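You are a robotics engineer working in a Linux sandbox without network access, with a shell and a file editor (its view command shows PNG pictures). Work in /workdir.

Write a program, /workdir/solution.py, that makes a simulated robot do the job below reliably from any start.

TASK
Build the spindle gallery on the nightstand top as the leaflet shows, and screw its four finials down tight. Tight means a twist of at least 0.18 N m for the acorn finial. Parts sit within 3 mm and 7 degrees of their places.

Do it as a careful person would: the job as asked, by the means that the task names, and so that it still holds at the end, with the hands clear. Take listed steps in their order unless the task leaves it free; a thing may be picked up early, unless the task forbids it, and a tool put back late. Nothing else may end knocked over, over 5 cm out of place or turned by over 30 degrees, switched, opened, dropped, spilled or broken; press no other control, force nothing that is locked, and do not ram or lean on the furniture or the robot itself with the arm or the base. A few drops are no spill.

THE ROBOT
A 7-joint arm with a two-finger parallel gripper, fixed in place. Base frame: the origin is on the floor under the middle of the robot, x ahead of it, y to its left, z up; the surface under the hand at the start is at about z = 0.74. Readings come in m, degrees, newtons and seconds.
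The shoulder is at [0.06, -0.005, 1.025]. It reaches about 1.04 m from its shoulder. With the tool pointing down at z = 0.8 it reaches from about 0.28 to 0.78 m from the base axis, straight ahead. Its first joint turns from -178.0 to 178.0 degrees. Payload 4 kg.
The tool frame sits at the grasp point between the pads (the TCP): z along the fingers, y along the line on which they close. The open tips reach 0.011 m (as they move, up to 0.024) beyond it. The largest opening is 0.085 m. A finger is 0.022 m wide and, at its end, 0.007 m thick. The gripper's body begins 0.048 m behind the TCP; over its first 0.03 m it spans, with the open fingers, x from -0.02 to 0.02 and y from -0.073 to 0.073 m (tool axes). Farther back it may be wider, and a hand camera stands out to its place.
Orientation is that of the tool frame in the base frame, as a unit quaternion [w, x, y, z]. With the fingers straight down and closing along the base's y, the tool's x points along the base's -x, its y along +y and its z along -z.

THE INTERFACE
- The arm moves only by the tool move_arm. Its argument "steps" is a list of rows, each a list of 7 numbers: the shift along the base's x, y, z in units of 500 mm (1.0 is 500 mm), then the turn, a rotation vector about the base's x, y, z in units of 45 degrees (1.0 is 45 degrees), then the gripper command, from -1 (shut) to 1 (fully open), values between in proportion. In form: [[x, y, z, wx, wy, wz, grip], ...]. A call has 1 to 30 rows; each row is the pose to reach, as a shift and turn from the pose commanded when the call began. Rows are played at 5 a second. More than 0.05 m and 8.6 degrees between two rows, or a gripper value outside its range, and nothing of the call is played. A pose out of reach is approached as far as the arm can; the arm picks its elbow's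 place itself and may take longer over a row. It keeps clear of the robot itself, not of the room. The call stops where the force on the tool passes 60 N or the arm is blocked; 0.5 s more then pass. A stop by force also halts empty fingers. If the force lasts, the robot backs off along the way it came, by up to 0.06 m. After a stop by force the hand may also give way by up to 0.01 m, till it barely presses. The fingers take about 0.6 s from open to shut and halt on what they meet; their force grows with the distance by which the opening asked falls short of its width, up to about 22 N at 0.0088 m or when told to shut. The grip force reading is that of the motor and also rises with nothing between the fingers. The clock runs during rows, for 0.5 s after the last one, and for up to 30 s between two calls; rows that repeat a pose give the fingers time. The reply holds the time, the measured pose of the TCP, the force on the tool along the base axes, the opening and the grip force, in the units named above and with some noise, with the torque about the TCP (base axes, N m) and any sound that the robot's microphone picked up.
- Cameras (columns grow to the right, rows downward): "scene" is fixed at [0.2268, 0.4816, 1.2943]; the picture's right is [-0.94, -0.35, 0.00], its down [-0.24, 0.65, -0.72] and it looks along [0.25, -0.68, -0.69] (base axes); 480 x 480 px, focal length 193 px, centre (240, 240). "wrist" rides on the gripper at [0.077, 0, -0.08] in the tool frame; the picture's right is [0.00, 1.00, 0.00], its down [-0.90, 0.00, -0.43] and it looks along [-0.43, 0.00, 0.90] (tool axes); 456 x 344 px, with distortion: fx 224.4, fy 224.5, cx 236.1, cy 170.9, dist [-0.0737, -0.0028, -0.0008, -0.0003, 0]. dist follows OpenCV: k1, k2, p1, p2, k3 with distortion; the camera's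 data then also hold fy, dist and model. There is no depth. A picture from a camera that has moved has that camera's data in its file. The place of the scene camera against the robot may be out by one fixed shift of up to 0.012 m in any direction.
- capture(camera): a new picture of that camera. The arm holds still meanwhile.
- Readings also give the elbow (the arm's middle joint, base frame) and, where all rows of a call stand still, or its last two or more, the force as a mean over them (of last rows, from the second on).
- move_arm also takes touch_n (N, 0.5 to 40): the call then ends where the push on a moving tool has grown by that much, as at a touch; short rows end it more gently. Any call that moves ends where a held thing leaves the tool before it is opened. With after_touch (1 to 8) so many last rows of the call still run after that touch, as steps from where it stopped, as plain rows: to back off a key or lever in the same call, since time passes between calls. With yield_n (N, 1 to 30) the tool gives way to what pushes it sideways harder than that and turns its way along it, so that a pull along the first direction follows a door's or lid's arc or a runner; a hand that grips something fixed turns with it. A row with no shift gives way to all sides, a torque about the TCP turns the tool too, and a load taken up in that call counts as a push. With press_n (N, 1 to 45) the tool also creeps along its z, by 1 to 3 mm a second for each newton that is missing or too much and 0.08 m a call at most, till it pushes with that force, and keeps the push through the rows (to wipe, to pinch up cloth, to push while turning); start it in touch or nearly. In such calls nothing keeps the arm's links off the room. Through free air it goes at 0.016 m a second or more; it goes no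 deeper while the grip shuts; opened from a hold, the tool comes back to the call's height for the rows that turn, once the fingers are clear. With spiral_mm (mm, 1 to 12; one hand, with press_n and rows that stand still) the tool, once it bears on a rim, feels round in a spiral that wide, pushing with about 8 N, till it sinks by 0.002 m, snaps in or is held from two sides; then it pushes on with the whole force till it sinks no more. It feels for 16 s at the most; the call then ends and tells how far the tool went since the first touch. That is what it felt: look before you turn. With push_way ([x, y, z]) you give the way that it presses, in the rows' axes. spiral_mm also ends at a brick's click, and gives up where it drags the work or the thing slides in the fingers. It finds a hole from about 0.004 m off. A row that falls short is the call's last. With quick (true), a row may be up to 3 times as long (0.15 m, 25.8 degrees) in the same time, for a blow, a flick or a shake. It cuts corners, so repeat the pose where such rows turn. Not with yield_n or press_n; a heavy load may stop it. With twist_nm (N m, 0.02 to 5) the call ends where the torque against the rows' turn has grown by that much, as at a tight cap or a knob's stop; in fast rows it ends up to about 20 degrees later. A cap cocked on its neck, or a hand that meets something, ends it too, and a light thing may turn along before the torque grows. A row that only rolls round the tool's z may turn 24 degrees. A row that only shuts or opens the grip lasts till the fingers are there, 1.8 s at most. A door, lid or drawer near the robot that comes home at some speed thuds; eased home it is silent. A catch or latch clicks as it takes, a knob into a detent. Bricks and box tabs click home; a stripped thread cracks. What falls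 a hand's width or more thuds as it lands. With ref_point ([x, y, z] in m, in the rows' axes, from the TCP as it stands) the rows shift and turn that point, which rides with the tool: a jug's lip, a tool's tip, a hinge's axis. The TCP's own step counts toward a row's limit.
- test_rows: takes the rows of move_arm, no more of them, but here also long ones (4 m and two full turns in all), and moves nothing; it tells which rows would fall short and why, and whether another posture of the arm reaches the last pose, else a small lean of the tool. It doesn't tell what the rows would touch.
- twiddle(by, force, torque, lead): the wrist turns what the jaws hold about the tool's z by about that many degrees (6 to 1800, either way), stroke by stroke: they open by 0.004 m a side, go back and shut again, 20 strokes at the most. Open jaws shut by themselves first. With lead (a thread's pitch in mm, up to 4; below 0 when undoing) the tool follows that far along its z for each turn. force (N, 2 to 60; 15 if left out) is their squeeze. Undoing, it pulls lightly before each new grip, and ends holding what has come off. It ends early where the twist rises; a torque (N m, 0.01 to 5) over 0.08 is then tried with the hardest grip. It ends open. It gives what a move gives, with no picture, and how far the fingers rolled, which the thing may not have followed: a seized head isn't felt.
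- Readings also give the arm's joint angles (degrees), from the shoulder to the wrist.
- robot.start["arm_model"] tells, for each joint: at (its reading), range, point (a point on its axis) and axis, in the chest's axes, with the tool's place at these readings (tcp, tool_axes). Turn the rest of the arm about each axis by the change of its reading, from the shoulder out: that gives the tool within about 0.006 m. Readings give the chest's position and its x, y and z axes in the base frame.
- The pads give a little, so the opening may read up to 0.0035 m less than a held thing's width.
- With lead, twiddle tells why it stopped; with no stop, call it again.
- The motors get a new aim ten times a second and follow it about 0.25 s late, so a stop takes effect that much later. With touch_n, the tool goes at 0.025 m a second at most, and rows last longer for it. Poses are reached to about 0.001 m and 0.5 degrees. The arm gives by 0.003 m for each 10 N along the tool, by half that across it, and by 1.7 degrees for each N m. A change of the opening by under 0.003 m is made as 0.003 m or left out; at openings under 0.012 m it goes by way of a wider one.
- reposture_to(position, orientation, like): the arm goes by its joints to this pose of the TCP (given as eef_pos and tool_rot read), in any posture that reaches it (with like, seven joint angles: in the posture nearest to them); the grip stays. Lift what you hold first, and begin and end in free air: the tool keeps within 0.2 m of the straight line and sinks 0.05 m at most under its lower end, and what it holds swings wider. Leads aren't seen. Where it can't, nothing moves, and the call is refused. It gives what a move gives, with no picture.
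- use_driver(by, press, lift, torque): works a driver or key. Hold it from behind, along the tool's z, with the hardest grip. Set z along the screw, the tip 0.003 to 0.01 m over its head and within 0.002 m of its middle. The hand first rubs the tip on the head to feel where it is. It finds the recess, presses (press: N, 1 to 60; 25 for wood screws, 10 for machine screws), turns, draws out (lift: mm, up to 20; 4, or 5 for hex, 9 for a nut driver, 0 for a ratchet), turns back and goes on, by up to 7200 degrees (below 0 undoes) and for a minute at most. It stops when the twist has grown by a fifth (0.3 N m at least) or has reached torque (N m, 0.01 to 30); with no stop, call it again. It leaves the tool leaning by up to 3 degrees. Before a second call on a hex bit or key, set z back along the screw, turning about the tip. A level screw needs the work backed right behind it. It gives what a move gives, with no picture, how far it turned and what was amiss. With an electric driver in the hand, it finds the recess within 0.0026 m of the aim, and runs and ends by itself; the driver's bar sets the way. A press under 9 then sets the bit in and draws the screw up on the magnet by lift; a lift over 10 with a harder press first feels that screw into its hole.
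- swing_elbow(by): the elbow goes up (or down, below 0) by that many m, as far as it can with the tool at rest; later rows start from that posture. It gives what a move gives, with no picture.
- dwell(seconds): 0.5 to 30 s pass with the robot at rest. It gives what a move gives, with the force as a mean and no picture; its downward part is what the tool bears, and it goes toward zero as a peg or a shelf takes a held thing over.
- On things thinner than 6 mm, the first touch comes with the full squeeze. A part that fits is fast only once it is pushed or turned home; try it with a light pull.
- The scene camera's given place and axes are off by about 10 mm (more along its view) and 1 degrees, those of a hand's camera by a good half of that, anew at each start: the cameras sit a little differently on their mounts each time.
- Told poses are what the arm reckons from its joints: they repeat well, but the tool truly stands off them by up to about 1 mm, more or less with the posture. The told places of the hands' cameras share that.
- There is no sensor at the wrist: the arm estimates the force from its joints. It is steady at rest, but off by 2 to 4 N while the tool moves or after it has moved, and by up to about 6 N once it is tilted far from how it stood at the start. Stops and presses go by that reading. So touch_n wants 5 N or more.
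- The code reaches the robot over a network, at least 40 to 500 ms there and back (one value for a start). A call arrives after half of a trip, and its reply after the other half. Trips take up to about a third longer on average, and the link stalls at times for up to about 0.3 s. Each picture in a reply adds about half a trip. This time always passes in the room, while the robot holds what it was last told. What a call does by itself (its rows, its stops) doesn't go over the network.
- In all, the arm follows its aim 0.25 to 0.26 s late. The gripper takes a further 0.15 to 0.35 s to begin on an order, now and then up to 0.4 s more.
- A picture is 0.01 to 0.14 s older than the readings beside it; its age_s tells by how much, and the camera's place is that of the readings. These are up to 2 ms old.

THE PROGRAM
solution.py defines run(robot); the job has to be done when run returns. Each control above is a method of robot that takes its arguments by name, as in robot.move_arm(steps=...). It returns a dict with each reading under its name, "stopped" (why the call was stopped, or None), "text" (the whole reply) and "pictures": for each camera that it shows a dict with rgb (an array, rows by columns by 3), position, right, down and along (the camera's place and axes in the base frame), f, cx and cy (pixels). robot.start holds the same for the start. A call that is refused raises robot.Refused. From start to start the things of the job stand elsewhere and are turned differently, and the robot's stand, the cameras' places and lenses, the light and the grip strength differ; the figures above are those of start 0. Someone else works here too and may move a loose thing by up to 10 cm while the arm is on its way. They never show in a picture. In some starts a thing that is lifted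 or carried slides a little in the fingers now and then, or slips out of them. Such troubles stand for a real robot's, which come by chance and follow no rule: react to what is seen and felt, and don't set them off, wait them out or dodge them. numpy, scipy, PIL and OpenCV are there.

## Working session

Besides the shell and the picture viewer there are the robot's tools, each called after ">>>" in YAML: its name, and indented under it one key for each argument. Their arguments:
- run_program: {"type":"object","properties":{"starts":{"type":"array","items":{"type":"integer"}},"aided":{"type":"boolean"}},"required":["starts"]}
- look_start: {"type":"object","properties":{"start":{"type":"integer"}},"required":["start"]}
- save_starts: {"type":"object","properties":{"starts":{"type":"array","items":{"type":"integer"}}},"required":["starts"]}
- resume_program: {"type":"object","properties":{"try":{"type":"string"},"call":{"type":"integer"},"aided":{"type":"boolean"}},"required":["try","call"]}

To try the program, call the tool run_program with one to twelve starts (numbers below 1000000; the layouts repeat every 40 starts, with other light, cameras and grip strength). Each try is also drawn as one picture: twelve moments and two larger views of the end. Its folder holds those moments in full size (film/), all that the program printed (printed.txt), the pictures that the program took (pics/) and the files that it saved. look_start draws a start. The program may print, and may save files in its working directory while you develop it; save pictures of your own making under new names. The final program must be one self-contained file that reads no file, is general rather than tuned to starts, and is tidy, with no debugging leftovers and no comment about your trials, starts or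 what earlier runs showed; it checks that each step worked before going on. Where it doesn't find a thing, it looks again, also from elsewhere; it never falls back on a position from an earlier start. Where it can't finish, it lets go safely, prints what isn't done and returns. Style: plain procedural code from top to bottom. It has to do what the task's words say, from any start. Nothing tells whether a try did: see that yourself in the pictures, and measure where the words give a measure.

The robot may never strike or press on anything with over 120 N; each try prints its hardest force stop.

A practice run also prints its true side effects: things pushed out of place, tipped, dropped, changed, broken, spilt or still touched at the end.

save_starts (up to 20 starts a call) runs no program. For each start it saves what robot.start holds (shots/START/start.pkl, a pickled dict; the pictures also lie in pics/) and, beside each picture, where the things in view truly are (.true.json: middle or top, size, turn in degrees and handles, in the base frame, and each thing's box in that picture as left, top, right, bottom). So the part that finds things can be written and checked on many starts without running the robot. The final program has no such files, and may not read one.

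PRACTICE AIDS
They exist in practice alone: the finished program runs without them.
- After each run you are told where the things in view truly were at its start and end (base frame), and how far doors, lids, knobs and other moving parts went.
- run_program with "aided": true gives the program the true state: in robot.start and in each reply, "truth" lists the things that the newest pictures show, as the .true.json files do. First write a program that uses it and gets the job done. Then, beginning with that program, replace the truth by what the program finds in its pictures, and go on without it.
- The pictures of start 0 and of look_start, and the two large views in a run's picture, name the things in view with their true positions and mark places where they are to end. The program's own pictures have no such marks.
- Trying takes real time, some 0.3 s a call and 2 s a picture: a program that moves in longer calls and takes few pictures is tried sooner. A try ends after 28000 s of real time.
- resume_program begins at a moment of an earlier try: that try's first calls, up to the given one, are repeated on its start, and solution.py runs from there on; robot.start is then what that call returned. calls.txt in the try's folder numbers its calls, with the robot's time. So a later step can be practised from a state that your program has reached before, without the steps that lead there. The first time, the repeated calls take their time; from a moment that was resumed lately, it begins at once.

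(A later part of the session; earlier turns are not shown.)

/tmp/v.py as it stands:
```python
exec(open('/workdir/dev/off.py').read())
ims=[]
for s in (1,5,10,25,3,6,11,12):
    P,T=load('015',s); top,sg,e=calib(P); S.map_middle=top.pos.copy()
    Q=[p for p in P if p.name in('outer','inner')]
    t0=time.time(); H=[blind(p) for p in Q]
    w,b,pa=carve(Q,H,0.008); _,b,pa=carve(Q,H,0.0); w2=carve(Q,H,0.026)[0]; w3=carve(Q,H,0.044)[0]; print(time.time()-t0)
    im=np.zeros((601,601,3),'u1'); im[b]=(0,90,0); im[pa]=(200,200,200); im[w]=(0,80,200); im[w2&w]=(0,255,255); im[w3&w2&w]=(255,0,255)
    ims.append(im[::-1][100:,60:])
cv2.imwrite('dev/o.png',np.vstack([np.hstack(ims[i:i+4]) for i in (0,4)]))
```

```bash
cd /workdir; cat src/36_stray* src/38_plan*
```

```text
# ---------------------------------------------------------------- the loose parts

def over(board, points, margin=0.0):
    return (np.abs((points - board.pos) @ board.rot)[..., :2] < np.array(BOXES[board.kind][:2]) / 2 + margin).all(axis=-1)


def beside(board, points):
    """How far the nearest of these points lies from a board's outline, seen from above; below zero within it."""
    half = np.r_[np.array(BOXES[board.kind][:2]) / 2, 1.0]
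    return gap((points - board.pos) @ board.rot, np.array([(-half, half)]))


def ground(points):
    """How high over the bench a thing comes to rest at these places, where a board or a rail may bear it."""
    rails = [part for part in known() if "rail" in part.kind and part.rot[2, 2] > 0.999]
    heights = [(cloud(rail)[:, 2].max() - S.bench) * over(rail, points, 0.005) for rail in rails]
    return np.max([TOP_FACE * (over(S.top, points) | over(S.rack, points)), *heights], axis=0)


def likeness(pic, kind):
    """How much each pixel looks like a part of this kind rather than the bench or a board; NaN where a known thing shows.

    A spindle is yellower than the boards, and the other parts are darker; the blue channel cancels shadows.
    """
    def pin(foot, size, height):
        return foot + np.array([size * unit(a) + z * UP for z in (0, height) for a in range(0, 360, 30)])

    red, blue = np.moveaxis(pic.tint - S.bench_tint.astype(np.float32), 2, 0)
    image = np.clip((red - 0.7 * np.maximum(blue, 0) - 0.04) / 0.14, 0, 1)
    bodies = [pin(hole, 0.004, 0.0) for hole in [*at(S.top, HOLES, TOP_FACE), *at(S.rack, RACK_HOLES, TOP_FACE)]]
    bodies += [pin(foot, 0.003, ROD_TIP - TOP_FACE) for foot in at(S.top, RODS, TOP_FACE)]
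    bodies += [cloud(part) for part in known() if part.kind in COUNTS]
    bodies += [cloud(carried(S.held, pic.tool_pos, pic.tool_rot))] if S.held else []
    unknown = np.maximum(blind(pic), cv2.dilate(covered(pic, bodies), np.ones((3, 3)))) > 0
    for board, balance in ((S.top, 0.55), (S.rack, 0.9)):
        shade = -(red + balance * blue) / 0.06 if kind == "spindle" else (2.5 * blue - pic.light) / 0.5
        face = cv2.erode(covered(pic, [cloud(board)[1::2]]), np.ones((5, 5))) > 0
        unknown |= ~face & (cv2.dilate(covered(pic, [cloud(board)]), np.ones((5, 5))) > 0)
        if face.any():
            blur = WIDTHS[kind] * pic.raw["f"] / max(np.linalg.norm(camera(pic)[0] - board.pos), 0.12)
            bare = (face & ~unknown) + np.float32(1e-6)
            around = cv2.GaussianBlur(shade * bare, (0, 0), blur) / cv2.GaussianBlur(bare, (0, 0), blur)
            image[face] = np.clip(shade - around + 0.25, -0.5, 1.0)[face]
    return np.where(unknown, np.float32(np.nan), image)


def match(part, views, span):
    """Shifts and turns a part to where likeness within its outline most exceeds that around it. Returns by how much."""
    turns = range(-2, 3) if part.kind in BOXES or lies(part) else (0,)
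    arm = flat(cloud(part) - middle(part)).max()
    ends = max(arm / WIDTHS[part.kind] - 0.7, 0.0)
    steps = np.array([(x, y, turn) for x in range(-2, 3) for y in range(-2, 3) for turn in turns])
    for size in (span / 2, span / 4, span / 10):
        shifts, angles = size * steps * [1, 1, 0], size * steps[:, 2] / (arm + 0.005)
        sums, counts = np.zeros((2, len(steps), 2))
        for pic, image in views:
            rim, normals = outline(pic, cloud(part))
            points = np.vstack([rim + offset * normals for offset in (-0.004, -0.0015, 0.0015, 0.004)])
            pixels = project(pic, points + shifts[:, None] + angles[:, None, None] * np.cross(UP, points - middle(part)))
            values = sample(image, pixels, np.nan).reshape(len(steps), 2, -1)
            weights = np.tile(1 + ends * (normals @ unit(yaw_of(part))) ** 2, 2)
            sums += np.nan_to_num(values - 0.3) @ weights
            counts += np.isfinite(values) @ weights + 0.1 * weights.sum() * (sample(blind(pic), pixels[:1], 1.0) == 0).mean()
        means = sums / (counts + 10)
        best = (means[:, 0] - means[:, 1]).argmax()
        move(part, shifts[best], math.degrees(angles[best]))
    return means[best, 0] - means[best, 1]


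def best_posture(kind, xy, yaw, views):
    """The score and the posture, standing, lying, leaning or on the spindles' tips, that best suit the pictures at a place."""
    height = ground(np.r_[xy[:2], 0.0])
    turns = {"spindle": (0,), "post": (0, 60, 120), "finial": range(0, 360, 45)}.get(kind, ())
    views = sorted(views, key=lambda view: flat(project(view[0], np.r_[xy[:2], S.bench]) - (228, 120)))[:8]
    parts = [thing(kind, xy, yaw, height)] + [lying(kind, xy, yaw + turn, height) for turn in turns]
    if kind in BOXES and kind in S.dropped:
        parts.append(tipped(kind, xy, yaw, height))
        if over(S.top, parts[0].pos, 0.08):
            parts += [leaning(part, 0.016 * rise) for part in parts for rise in range(-6, 7) if rise]
            parts += [tipped(kind, xy, yaw, POST_TOP + TENON, angle) for angle in (0, 90)]
    return max(((match(part, views, 0.008) - 0.03 * part.stray, part) for part in parts), key=lambda pair: pair[0])


def mosaic(views, height):
    """The mean likeness over each cell of the map, so high above its ground."""
    places = grid() + (ground(grid()) + height)[..., None] * UP
    values = np.array([sample(image, project(pic, places), np.nan) for pic, image in views])
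    return np.nansum(values, axis=0) / (np.isfinite(values).sum(axis=0) + 1)


def map_clutter(pics):
    """Notes what else looks like wood while all parts are accounted for."""
    clutter = mosaic([(pic, likeness(pic, "spindle")) for pic in pics], 0.0065) > 0.3
    for part in known():
        clutter &= ~footprint(part, 0.02)
    S.clutter = cv2.dilate(clutter.astype(np.uint8), np.ones((9, 9)))


def suspects(kind, pics):
    """Where a missing part may be, on the bench or on a board, each with a score. Clutter and earlier misses count against it."""
    views = [(pic, likeness(pic, kind)) for pic in pics]
    length, width = BOXES[kind][0] if kind in BOXES else PROFILES[kind][-1][0], WIDTHS[kind]
    allowed = S.surface & (radius(grid()) < 0.95) & ~footprint(S.leaflet)
    shapes = [(length, width / 2)] + [(width, 0.03)] * (kind in ("post", "spindle"))
    for size, height in shapes + [(length, 0.045)] * (kind in BOXES and kind in S.dropped):
        mean = mosaic(views, height) * (1 - 0.4 * S.clutter)
        peaks = matches(mean, oblong(size, 0.8 * width), allowed, np.arange(0, 180, 0.6 / size), 0.025)
        for fill, xy, yaw in islice(peaks, 5 + 3 * missing(kind)):
            if fill > 0.1:
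                score, part = best_posture(kind, xy, yaw, views)
                misses = sum(flat(middle(part) - miss) < 0.02 for miss in S.misses)
                yield score - 0.1 * misses - 0.17 * sample(S.clutter, cells_of(xy)[None, None]).item(), part


def missing(kind):
    return COUNTS[kind] - sum(part.kind == kind for part in [*S.loose, *S.built, S.held] if part)


def orderly(part, pics):
    """Whether a part stands upright on the bench with a clear outline. If so, its place is corrected."""
    pos, rot = part.pos, part.rot
    if upright(part) and part.kind != "spindle" and pos[2] < S.bench + 0.005 and fit(part, pics, 4)[0] > 0.5:
        return True
    part.pos, part.rot = pos, rot
    return False


def take_stock(pics, least):
    """Keeps the loose parts that are still in their places, and looks for the others."""
    S.loose = [part for part in S.loose if part.hole or not part.stray and orderly(part, pics)]
    for kinds in (["long rail"], ["short rail"], ["post", "finial"], ["spindle"]):
        found = [pair for kind in kinds if missing(kind) for pair in suspects(kind, pics)]
        for score, part in sorted(found, key=lambda pair: -pair[0]):
            core = footprint(part, -0.005)
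            level = (other for other in S.loose if cloud(other)[:, 2].max() > cloud(part)[:, 2].min() + 0.002)
            if score > least and missing(part.kind) and not any((core & footprint(other)).any() for other in level):
                S.loose.append(part)
                part.stray = score < 0.5 or part.kind in S.dropped or not orderly(part, pics)
                log("found", part.kind, middle(part) * 1000, score, "lying" * bool(lies(part)), "stray" * bool(part.stray))


# ---------------------------------------------------------------- choosing grips

TURNS = sorted(range(-150, 181, 30), key=abs)


def standing_grips(part, steepest):
    """The ways to hold a part from above, best first: the part in the tool frame, and the roll with which the hand takes it.

    An overturned rail is held by its uppermost part, so that it can be tipped.
    """
    kind, rail = part.kind, part.kind in BOXES
    part = leaning(part, 0.0) if rail else part
    heights = cloud(part)[:, 2]
    origin = relative(part, np.r_[middle(part)[:2], heights.min()], spun(yaw_of(part)))
    least = 0.0025 if upright(part) else np.ptp(heights) - 0.0085
    alongs = {"long rail": (0.06, 0.072, 0.085, 0.1), "short rail": (0.0, 0.015, 0.03, 0.045)}.get(kind, (0.0,))
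    pitches = [pitch for pitch in (0, 8, -8, 15, -15, 25, -25, 35, 45, 55) if abs(pitch) <= steepest]
    for pitch, roll, along, yaw in product(pitches, (0, 6, -6, 12, -12) if rail else (0,), alongs, (0, 180) if rail else (0,)):
        rot = orientation(yaw, pitch)
        p = along * unit(yaw) + GRIP_HEIGHTS[kind] * UP - 0.01 * rot[:, 2]
        tips = p[2] + 0.024 * rot[2, 2] - 0.011 * abs(rot[2, 0]) - 0.026 * abs(math.sin(math.radians(roll))) * upright(part)
        yield relative(origin, p + max(least - tips, 0.0) * UP, rot), roll


def lying_grips(kind):
    """The ways to hold a lying part: by its sides, where a leaning hand can also stand it up, or else by its ends.

    Near an end the hand may lean only so far that the fingertips still reach under the part's axis.
    """
    origin = lying(kind, np.zeros(2), 0.0, -S.bench)
    spacing, count = {"finial": (0.0, 0), "post": (0.01, 2), "spindle": (0.007, 4)}[kind]
    alongs = sorted(spacing * np.arange(count, -count - 1, -1), key=abs)
    by_sides = product((0, -40, 55, -30, 20, -20, 35, -10), alongs, (0, 180))
    by_ends = product((90, 85, 95), (0, 15, -15, 30, -30, 40), (0, 0.007, -0.007), (1, -1))
    if kind == "finial":
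        by_ends = product((25, 155, 90, 70, 110, 45, 135), (0, 15, 30, -20, 50, -45), (0,), (1, -1))
    choices = [(yaw, pitch, along * unit(0)) for pitch, along, yaw in by_sides
               if (abs(along) - 0.011) * abs(math.tan(math.radians(pitch))) < WIDTHS[kind] / 2]
    choices += [(sign * yaw, pitch, side * unit(90)) for yaw, pitch, side, sign in by_ends]
    for yaw, pitch, tip in choices:
        rot = orientation(yaw, pitch)
        reach = finger_reach(girth(relative(origin, tip, rot)))
        yield relative(origin, tip + (0.001 + 0.011 * abs(rot[2, 0])) * UP - reach * rot[:, 2], rot), 0


def tool_for(held, goal, spin=0.0, roll=0.0):
    """The tool's pose that brings what it holds onto a goal, spun about the plumb line."""
    rot = spun(spin) @ goal.rot @ held.rot.T
    p = middle(goal) - rot @ middle(held)
    rolled = Rotation.from_rotvec(roll * goal.rot[:, 0], degrees=True).as_matrix() @ rot
    return p + 0.01 * (rot[:, 2] - rolled[:, 2]), rolled


def on_edge(rot):
    """Whether the hand is rolled so far that one finger is under what it holds."""
    return bool(abs(rot[2, 1]) > 0.5)


def best_way(held, goal, rise, points, roll=0.0, facing=None):
    """How the hand best comes down to a goal from so high above, with its camera toward facing if it can; or None."""
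    spins = (0, 180) if goal.kind in BOXES or lies(goal) else range(0, 360, 10)
    if goal.kind == "short rail" or goal.kind == "long rail" and goal.stray or goal.kind == "finial" and lies(goal):
        spins = (0,)
    floor = cloud(goal)[:, 2].min() if goal.stray else S.bench
    points = points[(flat(points - goal.pos) < 0.3) & (points[:, 2] > floor + 0.001)]
    ways = []
    for spin in spins:
        p, rot = tool_for(held, goal, spin, roll)
        tips = p[2] + finger_reach(girth(held)) * rot[2, 2] - 0.011 * abs(rot[2, 0]) + 0.0025 * (held is S.held)
        if tips > floor and reachable(p, rot) and reachable(p + rise * UP, rot) and lowest(p, rot) > floor + 0.01:
            turn = polar(p, rot)[3] if facing is None else wrap(heading(rot[:, 0]) - facing)
            near = points[flat(points - p) < 0.14 + 0.3 * flat(rot[:, 2])]
            path = [p] + [p + 0.02 * UP] * bool(rot[2, 2] > -0.99) + [p - 0.02 * unit(heading(rot[:, 2]))] * on_edge(rot)
            for slack in (0.007, 0.0045, 0.0025):
                width = girth(held) + 2 * slack
                free = min(room(point, rot, width, near) for point in path)
                worth = min(free, slack + 0.001) - 0.003 * (turn / 180) ** 2
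                ways.append(SimpleNamespace(worth=worth, free=free, spin=spin, roll=roll, width=width))
                if free > slack:
                    break
    return max(ways, key=lambda way: way.worth, default=None)


def obstacles(but=None):
    return np.vstack([skin(part) for part in known(but)])


def may_lean(part):
    """Whether a lying part is so close to something that one end may rest on it."""
    points = obstacles(part)
    points = (points[points[:, 2] > cloud(part)[:, 2].min() + 0.004] - middle(part)) @ part.rot
    return ((np.abs(points[:, 1]) < 0.01) & (np.abs(points[:, 2]) < MIDDLES[part.kind] + 0.008)).any()


def choose_grip(part, goal, steepest=70):
    """A grip that suits both where a part is and its goal, with the way to take it; or None."""
    points = obstacles(part)
    best, most = None, S.margin
    for held, roll in lying_grips(part.kind) if lies(part) else standing_grips(part, steepest):
        pick = tool_for(held, goal)[1][2, 2] < -0.3 and best_way(held, part, 0.04, points, roll)
        put = pick and pick.free > most and best_way(held, goal, ENTRIES[part.kind] + 0.012, points)
        if put and min(pick.free, put.free) > most:
            best, most = (held, pick), min(pick.free, put.free) + 0.001
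            if most > 0.0045:
                break
    return best


def free_places(part, posture, turns=(0,), spacing=8):
    """Clear places for a part, on the bench and within easy reach: the roomy ones first, and of those the nearest."""
    clear = S.surface.copy()
    for other in known(part):
        clear &= ~footprint(other, 0.03 if other.kind == "leaflet" else 0.0)
    space = cv2.distanceTransform(np.pad(clear[1:-1, 1:-1], 1).astype(np.uint8), cv2.DIST_L2, 3) * CELL
    for least, most in ((0.04, 1.0), (0.02, 0.04)):
        cells = grid()[::spacing, ::spacing][space[::spacing, ::spacing] > least + 0.015]
        cells = cells[(radius(cells) > 0.33) & (radius(cells) < 0.64) & (flat(cells - part.pos) > 0.04 * (not part.stray))]
        for xy, turn in product(cells[np.argsort(flat(cells - part.pos))], turns):
            place = posture(part.kind, xy, yaw_of(part) + turn)
            cols, rows = np.clip(cells_of(skin(place)).astype(int), 0, 600).T
            if least < space[rows, cols].min() <= most:
                yield place


def side_views(rail):
    """The poses from which the wrist camera sees a rail's side."""
    points = obstacles(rail)
    views = ((0.23, -12, -4.5), (0.2, 40, 25.5), (0.28, -6, -4.5), (0.26, 30, 28), (0.26, -22, -4.5), (0.29, 42, 25.5))
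    for skew, (distance, pitch, above), side in product((0, 20, -20, 35, -35), views, (90, -90)):
        p, rot = view_pose(rail.pos, distance, yaw_of(rail) + side + skew, pitch, above)
        if reachable(p, rot) and room(p, rot, FULL_OPEN, points) > 0.02:
            yield p, rot


def free_holes():
    return [racked(hole) for hole in RACK_HOLES if all(other.hole != hole for other in S.loose)]


def stands(part, goal):
    """Places where a part can stand upright, and from which it can be taken to its goal."""
    if part.kind == "spindle":
        places = free_holes()
    else:
        places = free_places(part, thing, (0, 30, -30, 60, -60, 90) if part.kind in BOXES else (0,), 20 if lies(part) else 8)
    places = (place for place in places if part.kind != "short rail" or any(side_views(place)))
    return (place for place in islice(places, 30) if choose_grip(place, goal, STEEPEST[part.kind]))
```

```bash
cd /workdir; sed -n 1,340p src/40_steps.py
```

```text
# ---------------------------------------------------------------- finding everything

def find_top():
    """Finds the nightstand top, and measures the camera's mount on its holes."""
    for turn in (20, 55, -15, 90, -50, 38, 3, 73, -85, 125, 20, 55):
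        S.mount = np.zeros(6)
        travel(*pose_of([0.5, turn, S.bench + 0.33, 0, 30, 0]))
        wide = look()
        top, sightings = spot_top(wide), []
        for yaw, pitch in ((0, 25), (-75, 0), (-150, 0), (0, 0), (75, 0), (150, 0), (40, 15)) if top else ():
            p, rot = view_pose(at(top, (0, 0), TOP_FACE), 0.26 if pitch else 0.24, azimuth(top.pos) + yaw, pitch, 10)
            if reachable(p, rot):
                travel(p, rot, max(p[2], S.bench + 0.185))
                pic = look()
                seen = sight_holes(pic, top)
                if seen:
                    sightings.append((pic, seen))
                    adjust_mount(sightings, top)
        if len(sightings) >= 4:
            seen = sight_holes(wide, top)
            error = adjust_mount(sightings + [(wide, seen)] * bool(seen), top)
        if len(sightings) >= 4 and error < 0.3:
            log("mount", S.mount * 1000, error, S.bench)
            learn_bench_tint([pic for pic, _ in sightings], top)
            S.top, S.home, S.map_middle = top, top.pos, top.pos
            return
    raise Trouble("the nightstand top was not found")


def close_views(target):
    """Pictures of a place from up to three sides."""
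    pics, points = [], obstacles()
    for distance, (yaw, pitch) in product((0.2, 0.26), ((-80, -5), (80, -5), (0, 45), (0, 5), (-35, 30), (35, 30))):
        p, rot = view_pose(target, distance, azimuth(target) + yaw, pitch, 8)
        if len(pics) < 3 and reachable(p, rot) and room(p, rot, FULL_OPEN, points) > 0.02:
            S.width = FULL_OPEN
            travel(p, rot)
            pics.append(look())
    return pics


def survey():
    """Looks the bench over; where parts are missing, again from other places and from closer."""
    S.width = S.width if S.held else FULL_OPEN
    for least, shift, outer, inner in ((0.45, 0, 0.52, 0.36), (0.33, 12, 0.58, 0.41), (0.22, -12, 0.46, 0.32)):
        side = azimuth(S.top.pos) + shift
        keys = [[outer, side + turn, S.bench + 0.33, 0, 32, 0] for turn in range(50, -76, -25)]
        keys += [[inner, side + turn, S.bench + 0.31, 0, 12, 0] for turn in range(-70, 36, 35)]
        pics = []
        for key in keys:
            travel(*pose_of(key), key[2])
            pics.append(look())
        map_bench(pics)
        if S.rack and S.leaflet:
            if shift and not S.held:
                pics += close_views(S.top.pos) + close_views(S.rack.pos)
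            take_stock(pics, least)
            log("survey", {kind: missing(kind) for kind in COUNTS})
            if not any(missing(kind) for kind in COUNTS):
                if not S.clutter.any():
                    map_clutter(pics)
                return
    if not (S.rack and S.leaflet):
        raise Trouble("the rack or the leaflet was not found")


def inspect(stray):
    """Looks at a stray part from close by. Returns it as it shows there."""
    S.loose = [other for other in S.loose if other is not stray]
    pics = close_views(middle(stray))
    score, part = best_posture(stray.kind, middle(stray), yaw_of(stray), [(pic, likeness(pic, stray.kind)) for pic in pics])
    log("inspect", part.kind, middle(part) * 1000, yaw_of(part), score, "lying" * bool(lies(part)), len(pics))
    if score < 0.3:
        S.misses.append(middle(stray))
        raise Trouble(f"a {part.kind} is not where it seemed to be")
    S.loose.append(part)
    part.stray = not orderly(part, pics) or part.kind in BOXES and part.kind in S.dropped
    return part


def sight(part, pics, span=10, most=0.001, least=0.6):
    """Corrects a thing's place from pictures if it shows well there. Returns whether it did."""
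    pos, rot, pic = part.pos, part.rot, pics[-1]
    quality, doubt = fit(part, pics, span)
    if part.kind in ("top", "rack") and quality >= least:
        holes = at(part, HOLES if part is S.top else RACK_HOLES, TOP_FACE)
        holes = holes[(sample(hidden(pic, part), project(pic, holes[None]), 1.0)[0] == 0) & (flat(holes - pic.tool_pos) < 0.11)]
        shifts = [found - hole for hole in holes for found in [dot(pic, hole, 0.004)] if found is not None]
        if shifts:
            part.pos, doubt = part.pos + np.median(shifts, axis=0), 0.0
    log("sight", part.kind, quality, doubt * 1000, (part.pos - pos)[:2] * 1000, wrap(yaw_of(part) - heading(rot[:, 0])))
    if quality < least or doubt > most:
        part.pos, part.rot = pos, rot
        return False
    return True


def find_notch(rail):
    """Looks at a short rail from beside it, and sets its x toward its notched end. Returns whether the notch showed."""
    evidence, S.width = 0.0, FULL_OPEN
    for p, rot in islice(side_views(rail), 8):
        travel(p, rot)
        pic = look()
        if sight(rail, [pic], 6, 0.002):
            side = 0.011 * np.sign((camera(pic)[0] - rail.pos) @ rail.rot[:, 1])
            spots = [[at(rail, (end * x, side), z) for x in (0.067, 0.072, 0.077) for z in (0.002, 0.004)] for end in (1, -1)]
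            pixels = project(pic, np.array(spots))
            red = tints(pic, pixels)[0].mean(axis=1)
            log("notch", polar(p, rot), red, sample(hidden(pic, rail), pixels, 1.0).max())
            if not sample(hidden(pic, rail), pixels, 1.0).any():
                evidence += red[1] - red[0]
        if abs(evidence) > 0.12:
            break
    move(rail, (0.0, 0.0), 180 * (evidence < 0))
    return abs(evidence) > 0.08


# ---------------------------------------------------------------- handling

def hover(p, rot, low, high):
    """The highest pose within reach between these heights over p."""
    return next((p + up * UP for up in np.arange(high, low, -0.005) if reachable(p + up * UP, rot)), p + low * UP), rot


def sink(z, step=0.001, **options):
    """Moves straight up or down to a height. Returns whether it got there."""
    return glide(np.r_[S.aim[:2], z], step=step, **options)


def too_high(goal):
    """Presses on a placed part with the fingertips. Returns how far it stands above its seat; below zero if it is not there."""
    S.width = 0.012 if goal.kind == "post" else 0.0
    excesses = []
    for x in {"long rail": (-0.1, 0.1), "short rail": (-0.04, 0.04)}.get(goal.kind, (0.0,)):
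        point = at(goal, (x, 0.0), cloud(goal)[:, 2].max() - goal.pos[2])
        for pitch in range(0, 41, 5):
            rot = orientation(azimuth(point), pitch)
            p = point - rot @ [-0.008 * (pitch > 0), 0.0, finger_reach(S.width) - 0.0012]
            if reachable(p + 0.04 * UP, rot):
                break
        travel(p + 0.04 * UP, rot, p[2] + 0.04)
        sink(p[2] + 0.008, 0.004, touch_n=8) and sink(p[2] - 0.008, touch_n=10 if goal.kind in BOXES else 6)
        excesses.append(S.pos[2] - p[2])
        log("height", excesses[-1] * 1000, S.reply["stopped"], S.reply["wrist_force"])
        sink(S.aim[2] + 0.02, 0.01)
    return max(excesses, key=abs)


def straighten(spindle):
    """Closes the fingers loosely round a spindle from two sides, which rights it if it leans in its hole."""
    points = obstacles()
    points = points[flat(points - spindle.pos) > 0.01]
    for turn in (45, 135):
        yaws = sorted(yaw_of(spindle) + turn + np.array([0, 180]), key=lambda yaw: abs(wrap(yaw - azimuth(spindle.pos))))
        for width, height, pitch, yaw in product((0.064, 0.052, 0.04, 0.03), (0.03, 0.04, 0.05), (0, 10, 20, 30, -15, 40), yaws):
            rot = orientation(yaw, pitch)
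            p, above = spindle.pos + np.outer((height, 0.1), UP) - 0.017 * rot[:, 2]
            if reachable(p, rot) and reachable(above, rot) and min(room(p, rot, w, points) for w in (width, 0.017)) > 0.002:
                S.width = width
                travel(above, rot, above[2] if flat(S.pos - p) < 0.06 else None)
                if glide(p, rot, 0.004, touch_n=6):
                    set_opening(0.017)
                log("straighten", width, height, polar(p, rot), (S.pos - p) * 1000, S.reply["opening"])
                S.width = max(S.width, 0.028)
                sink(above[2], 0.008)
                break


def in_its_hole(spindle):
    """Rights a spindle, and feels whether it then stands in its hole."""
    straighten(spindle)
    return abs(too_high(spindle)) < 0.003


def clasp(part, held, way):
    """Comes down over a part and grips it. For a lying part, the fingertips first feel for the ground."""
    p, rot = tool_for(held, part, way.spin, way.roll)
    S.taken = part
    settle(p + 0.035 * UP, rot)
    if not glide(p + 0.003 * lies(part) * UP, rot, 0.004, touch_n=7) and S.pos[2] > p[2] + 0.003:
        log("blocked", (S.pos - p) * 1000, S.reply["stopped"], S.reply["wrist_force"], vars(way))
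        sink(S.aim[2] + 0.04, 0.01)
        raise Trouble(f"something is in the way at a {part.kind}")
    if lies(part):
        rise = 0.001 - (finger_reach(girth(held)) - finger_reach(way.width)) * rot[2, 2]
        sink(p[2] - rise - 0.005, touch_n=6)
        log("ground", (S.pos - p + rise * UP) * 1000, S.reply["stopped"], S.reply["wrist_force"])
        p[2] = np.clip(S.pos[2] + rise, p[2] - 0.002, p[2] + 0.003)
    settle(p, rot)
    set_opening(0.0)
    S.loose = [other for other in S.loose if other is not part]
    log("gripped", part.kind, way.free, way.spin, way.roll, way.width, S.reply["opening"], (S.pos - p) * 1000, polar(p, rot), S.reply["clock"])
    if abs(S.reply["opening"] - girth(held) + 0.0005) > 0.003:
        let_go(way.width)
        S.misses.append(middle(part))
        raise Trouble(f"the grip missed a {part.kind}")
    S.held, held.stray = held, part.stray
    held.pos = held.pos + (p - S.pos) @ S.rot * [1, 0, 1]


def draw_out(part):
    """Draws a gripped part along its length until no rail of the gallery is over it."""
    rails = [goal_of(step) for step in S.built if step.kind in BOXES]
    for pull in np.outer(sorted(0.01 * np.arange(-7, 8), key=abs), unit(yaw_of(part))):
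        if all(beside(rail, skin(part) + pull) > 0.002 for rail in rails):
            log("draw out", pull * 1000)
            glide(S.aim + pull + 0.003 * UP, step=0.003, touch_n=10)
            return


def take(part, held, way):
    """Looks at a part from just above, grips it and lifts it."""
    S.width = way.width
    travel(*hover(*tool_for(held, part, way.spin, way.roll), 0.04, 0.075))
    if not part.stray and not sight(S.rack if part.hole else part, [look()], least=0.45):
        part.stray = not part.hole
        raise Trouble(f"a {part.kind} is not where it was")
    for other in S.loose:
        other.pos = racked(other.hole).pos if other.hole else other.pos
    clasp(part, held, way)
    if upright(part) and not check_held(look()) and not part.stray:
        let_go(way.width)
        raise Trouble(f"a {part.kind} was gripped at the wrong place")
    if part.stray and cloud(part)[:, 2].max() < S.bench + POST_TOP:
        draw_out(part)
    p = S.aim
    sink(p[2] + 0.012, 0.004)
    glide(*hover(p, S.aim_rot, 0.04, 0.075))


def check_held(pic):
    """Corrects where the held part sits in the fingers, from its hole. Returns False if a rail's hole fails to show."""
    part, rail = carried(S.held, pic.tool_pos, pic.tool_rot), S.held.kind in BOXES
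    if part.kind not in ROD_HOLES:
        return True
    along, height = ROD_HOLES[part.kind]
    hole = at(part, (np.sign(S.held.rot[0, 0]) * along, 0.0), height)
    for shift in (0.0, 0.006, -0.006, 0.012, -0.012, 0.018, -0.018) if rail else (0.0,):
        found = dot(pic, hole + shift * part.rot[:, 0], 0.0033, 0.004, part.rot)
        if found is not None:
            log("in hand", (found - hole) @ pic.tool_rot * 1000, S.held.pos * 1000, project(pic, hole))
            S.held.pos = S.held.pos + (found - hole) @ pic.tool_rot * [1, not rail, 1]
            return True
    log("in hand", None, S.held.pos * 1000, project(pic, hole))
    return not rail or project(pic, hole)[1] < 28


def let_go(width):
    """Opens the fingers and rises. From a rail that stands on an edge they first draw back level, which tips it over."""
    if on_edge(S.aim_rot):
        width, S.held = girth(S.held) + 0.003, None
        set_opening(width)
        glide(S.aim + 0.0016 * UP - 0.005 * unit(heading(S.aim_rot[:, 2])), step=0.001)
        glide(S.aim - 0.013 * unit(heading(S.aim_rot[:, 2])), step=0.001)
    S.held = None
    set_opening(width)
    glide(*hover(S.aim, S.aim_rot, 0.02, 0.05), step=0.008)


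def put_down(place):
    """Sets the held part down on the bench or in the rack. A finial may have turned in the fingers, so it counts as stray."""
    way = best_way(S.held, place, 0.012, obstacles())
    if way is None:
        raise Trouble(f"a place for a {place.kind} is out of reach")
    p, rot = tool_for(S.held, place, way.spin)
    travel(*hover(p, rot, 0.015, 0.035))
    if place.hole:
        sight(S.rack, [look()])
        place = racked(place.hole)
        feel_in("spindle", tool_for(S.held, place, way.spin)[0] - 0.002 * UP, rot)
    else:
        sink(p[2] + 0.008, 0.004, touch_n=7)
        sink(p[2] - 0.008, touch_n=5)
    log("put down", place.kind, place.hole, (S.pos - p) * 1000, polar(p, rot), way.free, S.reply["stopped"])
    let_go(way.width)
    S.loose.append(place)
    if place.hole:
        straighten(place)
    else:
        move(place, (0.0, 0.0), way.spin)
        place.stray = place.stray or place.kind == "finial"


def set_down():
    """Sets the held part down in the rack or at a clear place on the bench; if no posture suits, as the upright hand has it."""
    near, turns = thing(S.held.kind, S.top.pos), (0, 45, 90, 135)
    standing = free_holes() if near.kind == "spindle" else free_places(near, thing, turns, 16)
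    for place in chain(standing, free_places(near, lying if near.kind in PROFILES else tipped, turns, 16)):
        place.stray = place.stray or S.held.stray and near.kind in BOXES
        way = best_way(S.held, place, 0.02, obstacles())
        if way and way.free > 0.004:
            return put_down(place)
    spot = next(free_places(thing("post", S.top.pos), thing)).pos
    travel(spot + 0.1 * UP, orientation(azimuth(spot)))
    sink(S.bench + 0.024, 0.002, touch_n=6)
    note_fall(near.kind)
    let_go(FULL_OPEN)


def relocate(part, places):
    """Moves a part to the first of these places that a grip suits. Returns that place, or None."""
    S.loose = [other for other in S.loose if other is not part]
    for place in places:
        grip = choose_grip(part, place)
        if grip:
            take(part, *grip)
            put_down(place)
            return place
    S.loose.append(part)
    return None


def right_rail(rail):
    """Lays a stray rail at a clear place, and looks for the face with the spindle holes.

    Unless the rail lies on that face, it is tipped a quarter turn toward it. Returns its new place, or None.
    """
    kind, angle = rail.kind, 180 if upright(rail) else 90
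    places = islice(free_places(rail, thing if upright(rail) else tipped, TURNS), 60)
    rail = relocate(rail, (place for place in places if any(side_views(place))))
    if rail is None:
        return None
    S.width = FULL_OPEN
    travel(*next(side_views(rail)))
    pic = look()
    sight(rail, [pic], 6, 0.002)
    postures = [tipped(kind, middle(rail), yaw_of(rail) + turn, 0.0, angle) for turn in (0, 180)]
    facing, averted = sorted(postures, key=lambda posture: (camera(pic)[0] - posture.pos) @ posture.rot[:, 2])
    holes = at(facing, [(x, 0.0) for x in ((-0.045, 0.0, 0.045) if kind == "long rail" else (-0.024, 0.024))])
    shown = any(dot(pic, hole, 0.004, 0.005, facing.rot) is not None for hole in holes)
    log("underside", angle, shown)
    if upright(rail) and not shown:
        return rail
    vars(rail).update(vars(facing if shown else averted))
    return relocate(rail, islice(free_places(rail, partial(tipped, angle=angle - 42), TURNS), 120))


def set_aside(part, goal):
```

```bash
cd /workdir; sed -n 341,700p src/40_steps.py; cat dev/off.py; cat dev/v.py
```

```text
    """Moves a part to where it can be taken to its goal. A lying one is stood up, or first laid where that can be done.

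    Returns its new place, or None if there was no way.
    """
    if not choose_grip(part, part):
        return None
    if part.kind in BOXES and part.stray:
        return right_rail(part)
    if upright(part):
        return relocate(part, stands(part, goal))
    S.loose = [other for other in S.loose if other is not part]
    places, cramped = list(stands(part, goal)), may_lean(part)
    beds = list(islice(free_places(part, lying, TURNS, 20), 120))
    handy = (bed for bed in beds if any(choose_grip(bed, place) for place in places[:9]))
    spare = beds[:12] if cramped or ground(middle(part)) else []
    return relocate(part, chain([] if cramped else places, islice(handy, 8), spare))


def pull_top(cost):
    """Pulls the top a short way by a bare rod's tip, to where the cost of its place is least. Returns whether it did."""
    others = np.vstack([cloud(part) if part.kind in PROFILES else skin(part) for part in [S.rack, S.leaflet, *S.loose]])
    others = others[flat(others - S.top.pos) < 0.26]
    least, farthest = min(beside(S.top, others), 0.006) - 0.0005, max(flat(S.top.pos - S.home), 0.045)
    tips = [at(S.top, step.xy, ROD_TIP) for step in STEPS if step.kind == "finial" and step not in S.built]
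    pulls = []
    for tip, size, way in product(tips, (0.008, 0.016, 0.024, 0.032), range(0, 360, 15)):
        arm, pull = (tip - S.top.pos) * [1, 1, 0], size * unit(way)
        turn = np.cross(arm, pull)[2] / (0.096 ** 2 + arm @ arm)
        moved = thing("top", S.top.pos + pull - turn * np.cross(UP, arm), yaw_of(S.top) + math.degrees(turn))
        if radius(tip) < rod_reach() and flat(moved.pos - S.home) < farthest and beside(moved, others) > least:
            pulls.append((cost(moved) + 0.15 * flat(moved.pos - S.home) + 0.02 * abs(turn), tip, pull, moved))
    _, tip, pull, moved = min(pulls, key=lambda choice: choice[0], default=(0, None, None, S.top))
    if cost(moved) > cost(S.top) - 0.001:
        return False
    log("pull", cost(S.top), cost(moved), pull * 1000)
    yaw = min((heading(pull) + 90, heading(pull) - 90), key=lambda a: abs(wrap(a - azimuth(tip))))
    p, rot = tip + 0.018 * UP, orientation(yaw)
    S.width = 0.022
    travel(*hover(p, rot, 0.02, 0.05))
    if glide(p, rot, 0.003, touch_n=6):
        set_opening(0.0)
        glide(p + pull, rot, 0.002, touch_n=25)
        log("pulled", (S.pos - p) * 1000, S.reply["stopped"], S.reply["wrist_force"], S.reply["opening"])
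        S.top.pos, S.top.rot = moved.pos, moved.rot
    let_go(0.022)
    survey()
    return True


def make_room(part):
    """Clears the way for the fingers round a part, by moving a neighbour or else the top. Returns whether anything was moved."""
    for other in [other for other in S.loose if other is not part and not other.hole and not other.stray]:
        if flat(skin(other) - middle(part)).min() < 0.06:
            if set_aside(other, goal_of(next(step for step in STEPS if step.kind == other.kind))):
                return True
    hemmed = not part.hole and not over(S.top, middle(part)) and beside(S.top, skin(part)) < 0.012
    return hemmed and pull_top(lambda top: -min(beside(top, skin(part)), 0.022))


def drag(part):
    """Sets the shut fingertips on a stray part that no grip suits, and draws it toward the open. Returns whether it did."""
    points, heights = obstacles(part), cloud(part)[:, 2]
    crest = np.r_[middle(part)[:2], heights.max()]
    near = points[(points[:, 2] > heights.min() + 0.004) & (points[:, 2] < crest[2] + 0.06) & (flat(points - crest) < 0.2)]
    pulls = sorted((0.03 * unit(way) for way in range(0, 360, 15)),
                   key=lambda pull: 0.2 * radius(crest + pull) - flat(near - crest - pull).min(initial=0.05))
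    for pitch, pull, turn, back in product((0, 15, -15, 30, -30), pulls[:5], (0, 180, 90, -90), (0.2, 0.0, -0.2)):
        rot = orientation(heading(pull) + turn, pitch)
        p = crest - back * pull - finger_reach(0.0) * rot[:, 2]
        if all(reachable(q, rot) and room(q, rot, 0.0, points) > 0.001 for q in (p, p + pull, p + 0.02 * UP, p + 0.05 * UP)):
            S.width = 0.0
            travel(p + 0.05 * UP, rot)
            sink(p[2] + 0.008, 0.004, touch_n=7) and sink(p[2] - 0.01, touch_n=6)
            log("drag", part.kind, heading(pull), pitch, turn, back, (S.pos - p) * 1000, S.reply["stopped"])
            glide(S.aim + pull - 0.001 * UP, step=0.002, touch_n=15)
            log("dragged", (S.pos - p) * 1000, S.reply["stopped"], S.reply["wrist_force"])
            sink(S.aim[2] + 0.05, 0.008)
            move(part, pull / 2, 0.0)
            return True
    return False


def check_gallery():
    """After something has fallen, makes sure that the rails are still seated, and that the other spindles stand upright."""
    sight(S.top, close_views(S.top.pos), 6)
    rails = [step for step in S.built if step.kind in BOXES]
    for rail in reversed(rails):
        S.built.remove(rail)
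        check(rail)
        S.built.append(rail)
    spindles = [step for step in S.built if step.kind == "spindle"]
    free = [step for step in spindles if not any(over(goal_of(rail), goal_of(step).pos) for rail in rails)]
    fallen = [step for step in free if not in_its_hole(goal_of(step))]
    S.built, S.shaken = [step for step in S.built if step not in fallen], bool(fallen)
    if fallen:
        raise Trouble("a spindle no longer stands in its hole")


def fetch(step):
    """Picks up a part for a step. A stray part waits till last, unless it is on the top or close by it."""
    kind, goal = step.kind, goal_of(step)
    S.margin = 0.0005
    for attempt in range(8):
        parts = sorted((part for part in S.loose if part.kind == kind), key=lambda part: (part.stray, radius(part.pos)))
        if not parts:
            raise Trouble(f"no {kind} is to be found")
        urgent = [part for part in parts if part.stray and over(S.top, middle(part), 0.05)]
        parts = [part for part in urgent if S.margin > 0 or choose_grip(part, part)] or parts
        for part in (part for part in parts if not part.stray):
            grip = (kind != "short rail" or find_notch(part)) and choose_grip(part, goal, STEEPEST[kind])
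            if grip:
                if kind in BOXES and S.shaken:
                    check_gallery()
                return take(part, *grip)
        part = inspect(parts[0]) if parts[0].stray else parts[0]
        if part is not parts[0] and not part.stray or set_aside(part, goal) or make_room(part):
            continue
        if part.stray and attempt < 4 and drag(part):
            continue
        if S.margin < 0:
            break
        S.margin = -0.004
    raise Trouble(f"no grip suits a {kind}")


# ---------------------------------------------------------------- building

PROBES = [(0.0, 0.0)] + [size * unit(a)[:2] for size, apart in ((0.0012, 60), (0.0023, 36)) for a in range(0, 360, apart)]


def line_up(step):
    """Brings the held part over the top and measures the top from there. Returns the way down to the part's place."""
    kind, xy, entry = step.kind, step.xy, ENTRIES[step.kind]
    outward = yaw_of(S.top) + heading(np.sign(xy)) if xy in RODS else None
    way = best_way(S.held, goal_of(step), entry + 0.012, obstacles(), facing=outward)
    if way is None:
        raise Trouble(f"a {kind}'s place is out of reach")
    above, rot = hover(*tool_for(S.held, goal_of(step), way.spin), entry + 0.012, entry + 0.03)
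    eye = (above + rot @ CAMERA_PLACE - S.top.pos) @ S.top.rot
    inset = {"long rail": (0.003, 0.04), "short rail": (0.04, 0.003)}.get(kind, (0.002, 0.002))
    corner = at(S.top, np.sign(eye[:2]) * (np.array(BOXES["top"][:2]) / 2 - inset))
    high = np.r_[(corner - rot @ CAMERA_PLACE)[:2], max(above[2], S.bench + 0.15)]
    back = high - 0.06 * unit(heading(rot[:, 0])) + 0.015 * UP
    pics = []
    for view in (above, high, back) if kind == "spindle" else (high, above, back):
        if view is above or reachable(view, rot) and room(view, rot, S.reply["opening"], obstacles(), S.held) > 0.01:
            travel(view, rot)
            pics.append(look())
            if sight(S.top, pics, most=0.0006):
                check_held(pics[-1])
                glide(np.r_[above[:2], S.aim[2]], rot)
                return way
    raise Trouble("the nightstand top does not show where it was")


def feel_in(kind, p, rot):
    """Feels for the rod or the hole round p until the held part goes on.

    The part may have slid down in the fingers, so where the way in is short, a touch well beside it tells the rim's height.
    """
    rim, drop = p[2] + ENTRIES[kind], 0.003 if kind == "finial" else 0.004
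    for probe in [(0.0, 0.0), (0.0, 0.0065)] * (ENTRIES[kind] < 0.02) + PROBES:
        settle(np.r_[p[:2] + spun(heading(rot[:, 1]) - 90)[:2, :2] @ probe, S.aim[2]], rot)
        sink(rim - (0.0095 if ENTRIES[kind] < 0.02 else 0.006), touch_n=6)
        log("probe", np.array(probe) * 1000, (S.pos - p - ENTRIES[kind] * UP) * 1000, S.reply["stopped"], S.reply["wrist_force"])
        if S.pos[2] < rim - drop:
            return
        rim = max(rim, S.pos[2])
        sink(max(rim + 0.003, S.pos[2] + 0.009), 0.005)
    raise Trouble(f"a {kind} does not go on")


def press_home(kind, p):
    """Slides the held part down its rods to the seat at p; where a rail catches, works it on with small shifts."""
    sink(p[2] + 0.008, 0.003, touch_n=8)
    centre = S.aim
    for shift in PROBES[:7:2] if kind in BOXES else PROBES[:1]:
        glide(np.r_[centre[:2] + 0.6 * np.array(shift), S.aim[2]])
        sink(p[2] - 0.007, touch_n=14 if kind in BOXES else 7)
        log("seated", (S.pos - p) * 1000, S.reply["stopped"], S.reply["wrist_force"])
        if S.pos[2] < p[2] + 0.0018:
            return
        sink(S.aim[2] + 0.002)


def twist(by, force, torque):
    """Turns what stands between the fingers. Returns whether its twist rose to the torque."""
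    note(S.robot.twiddle(by=by, force=force, torque=torque, lead=1.0))
    S.aim, S.aim_rot, S.width = S.pos, S.rot, S.reply["opening"]
    log("twiddle", by, torque, S.pos * 1000, S.reply["stopped"], S.reply["fingers rolled"], S.reply["strokes"])
    return "torque" in (S.reply["stopped"] or "")


def screw_down(seat):
    """Turns the finial down its rod. Returns whether it is proved tight, by a twist that rises again within a few degrees.

    The fingers may slide on it before the highest torque, so the proof steps down toward the one that is asked.
    """
    S.held = None
    for _ in range(2):
        for by in (900, 900, 500):
            if twist(by, 15, 0.25):
                break
        for torque in (0.25, 0.23, 0.21, 0.2, 0.2, 0.19):
            settle(seat, S.aim_rot)
            if twist(45, 22, torque) and S.reply["fingers rolled"] < 20:
                return True
    return False


def draw_near():
    """Pulls the top closer until the upright hand reaches all four rods."""
    for _ in range(6):
        if radius(at(S.top, RODS)).max() < rod_reach():
            return
        if not pull_top(lambda top: max(radius(at(top, RODS)).max(), rod_reach() - 0.005)):
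            break
    raise Trouble("the far rods stay out of reach")


def fasten(step, way):
    """Brings the held part, which is on its rods or in its hole, down to its seat and lets it go."""
    p = tool_for(S.held, goal_of(step), way.spin)[0]
    if step.kind == "finial":
        if screw_down(np.r_[S.aim[:2], p[2]]):
            S.tight.append(step)
        return let_go(S.width)
    if step.kind != "spindle":
        press_home(step.kind, p)
    let_go(way.width)


def put_in(step):
    """Puts the held part in its place. One that slips out right there is left for the check by touch."""
    try:
        way = line_up(step)
        feel_in(step.kind, *tool_for(S.held, goal_of(step), way.spin))
        fasten(step, way)
    except Trouble as trouble:
        log("TROUBLE in put_in", trouble)
        if S.held or flat(S.pos - goal_of(step).pos) > 0.12:
            raise
        print(f"Trouble: {trouble}.")
        sink(S.aim[2] + 0.03, 0.01)


def check(step):
    """Feels whether a part is in its seat. One that stands too high is gripped again, and screwed on or else lifted off."""
    for attempt in range(3):
        part = goal_of(step)
        excess = too_high(part)
        if part.kind == "spindle" and abs(excess) > 0.0025:
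            straighten(part)
            excess = too_high(part)
        if excess < -0.003:
            note_fall(part.kind)
            raise Trouble(f"a {part.kind} is not in its place")
        if excess < 0.0025 and (part.kind != "finial" or step in S.tight or attempt):
            return
        if part.kind in BOXES:
            note_fall(part.kind)
        part.pos[2] += max(excess, 0.0)
        grip = choose_grip(part, goal_of(step), STEEPEST[part.kind])
        if grip is None:
            break
        S.width = grip[1].width
        travel(*hover(*tool_for(grip[0], part, grip[1].spin, grip[1].roll), 0.04, 0.075))
        clasp(part, *grip)
        if part.kind != "finial":
            sink(S.aim[2] + ENTRIES[part.kind] + 0.012, 0.003, touch_n=15)
            break
        fasten(step, grip[1])
    raise Trouble(f"a {step.kind} does not go down to its seat")


def recover(step, regrip):
    """Looks the bench over after a mishap. A spindle may have stayed in the rack, and a held part may need a new grip."""
    taken, S.taken = S.taken, None
    if taken and taken.hole and not S.held:
        S.loose = [part for part in S.loose if part.hole != taken.hole]
        if in_its_hole(taken):
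            S.loose.append(taken)
    survey()
    if S.held and (regrip or S.held.stray or S.held.kind != step.kind or S.shaken and S.held.kind in BOXES):
        set_down()


def build():
    """Does the steps in their order. After a mishap it goes on with the first one that is not done."""
    mishaps, upset = [], False
    while len(S.built) < len(STEPS):
        step = next(step for step in STEPS if step not in S.built)
        attempt = mishaps.count(step)
        if attempt == 10:
            raise Trouble(f"a {step.kind} could not be put in its place")
        log("STEP", step.kind, step.xy, attempt, S.reply["clock"])
        try:
            if upset:
                recover(step, attempt % 2 == 0)
            if not S.held:
                if step.kind == "finial":
                    draw_near()
                fetch(step)
            put_in(step)
            check(step)
            S.built.append(step)
            S.taken, upset = None, False
        except Exception as trouble:
            log("TROUBLE", trouble, "" if isinstance(trouble, Trouble) else traceback.format_exc())
            print(f"Trouble: {trouble}.")
            mishaps.append(step)
            upset = True


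def withdraw():
    """Sets down what is still held, and takes the hand clear."""
    try:
        if S.held:
            set_down()
        travel(*pose_of([0.4, azimuth(S.pos), S.bench + 0.33, 0, 0, 0]))
    except Exception as trouble:
        print(f"Trouble: {trouble}.")


def run(robot):
    wake(robot)
    try:
        find_top()
        survey()
        build()
    except Exception as trouble:
        log("STOPPED", traceback.format_exc())
        print(f"Stopped: {trouble}.")
    withdraw()
    for step in STEPS:
        if step not in S.built:
            print(f"Not done: the {step.kind} at {step.xy} on the top.")
        elif step.kind == "finial" and step not in S.tight:
            print(f"Not proved tight: the finial at {step.xy} on the top.")
import pickle,glob,sys,time
for f in sorted(glob.glob('/workdir/src/[1-4]*.py')): exec(compile(open(f).read(),f,'exec'))
np.set_printoptions(precision=2,suppress=True,linewidth=220)
def load(run,s):
    L=pickle.load(open(f'/workdir/runs/{run}_start{s}/log.pkl','rb'))
    P=[]
    for l in L:
        if 'dist' in l[1]:
            p=picture(l[1],l[2]['opening']); p.name=l[0]; p.truth=l[3]; P.append(p)
    T={(t['name'],tuple(t['centre'])):t for l in L for t in l[3] or []}
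    S.top=S.rack=S.leaflet=S.held=None; S.loose,S.built=[],[]; S.upper,S.fore,S.hand,S.reach=0.4208,0.3145,0.3095,0.7273; S.mount=np.zeros(6); S.bench=0.74; S.shoulder=np.array([0.06,0,1.025])
    return P,list(T.values())
def calib(P):
    top=next(t for t in (spot_top(p) for p in P if p.name=='outer') if t is not None)
    sg=[]
    for p in P:
        if p.name=='cal':
            seen=sight_holes(p,top)
            if seen: sg.append((p,seen)); e=adjust_mount(sg,top)
    learn_bench_tint([p for p,_ in sg],top)
    return top,sg,e
def log(*a): pass
_C={}
def pics_of(run):
    if run not in _C: _C[run]=pickle.load(open(glob.glob(f'/workdir/runs/{run}/pics.pkl')[0],'rb'))
    return _C[run]
def get(run,i,state=None):
    import copy
    L=pics_of(run); e=L[i]; raw=dict(e['raw']); raw['rgb']=cv2.imdecode(raw['png'],1)
    S.clutter=np.zeros((601,601),"u1"); S.margin=0.0005; S.dropped=[]; vars(S).update(copy.deepcopy(L[i if state is None else state]["state"])); S.built=[q if hasattr(q,'xy') else STEPS[n] for n,q in enumerate(S.built)]; p=picture(raw,e['opening']); p.truth=e['truth']; return p
def draw(p,things=(),sc=2,gam=0.8,label=''):
    im=cv2.resize((255*(p.rgb[...,::-1]/255)**gam).astype('u1'),None,fx=sc,fy=sc,interpolation=cv2.INTER_CUBIC)
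    for t in things:
        for u in project(p,outline(p,cloud(t))[0]): cv2.circle(im,tuple(int(round(v)) for v in np.clip((u+0.5)*sc-0.5,-9,9999)),1,(255,0,255),-1)
    cv2.putText(im,label,(3,14),0,0.5,(0,0,255),1)
    return im
def sheet(ims,nc,out='/workdir/dev/o.png'):
    H=max(i.shape[0] for i in ims);W=max(i.shape[1] for i in ims)
    ims=[cv2.copyMakeBorder(i,0,H-i.shape[0],0,W-i.shape[1],0) for i in ims]
    while len(ims)%nc: ims.append(ims[0]*0)
    cv2.imwrite(out,np.vstack([np.hstack(ims[i:i+nc]) for i in range(0,len(ims),nc)]))
exec(open('/workdir/dev/off.py').read())
# v.py scale ncols run:i,j ...
ims=[]
for a in sys.argv[3:]:
    run,idx=a.split(':')
    for i in idx.split(','):
        p=get(run,int(i)); ims.append(draw(p,(),float(sys.argv[1]),0.7,f'{run}:{i}'))
sheet(ims,int(sys.argv[2]))
```

```bash
cd /workdir; python3 dev/v.py 1 4 065_start145:0,1,2,3,4,5,6,7,8,9,10,11
```

```text
(no output)
```

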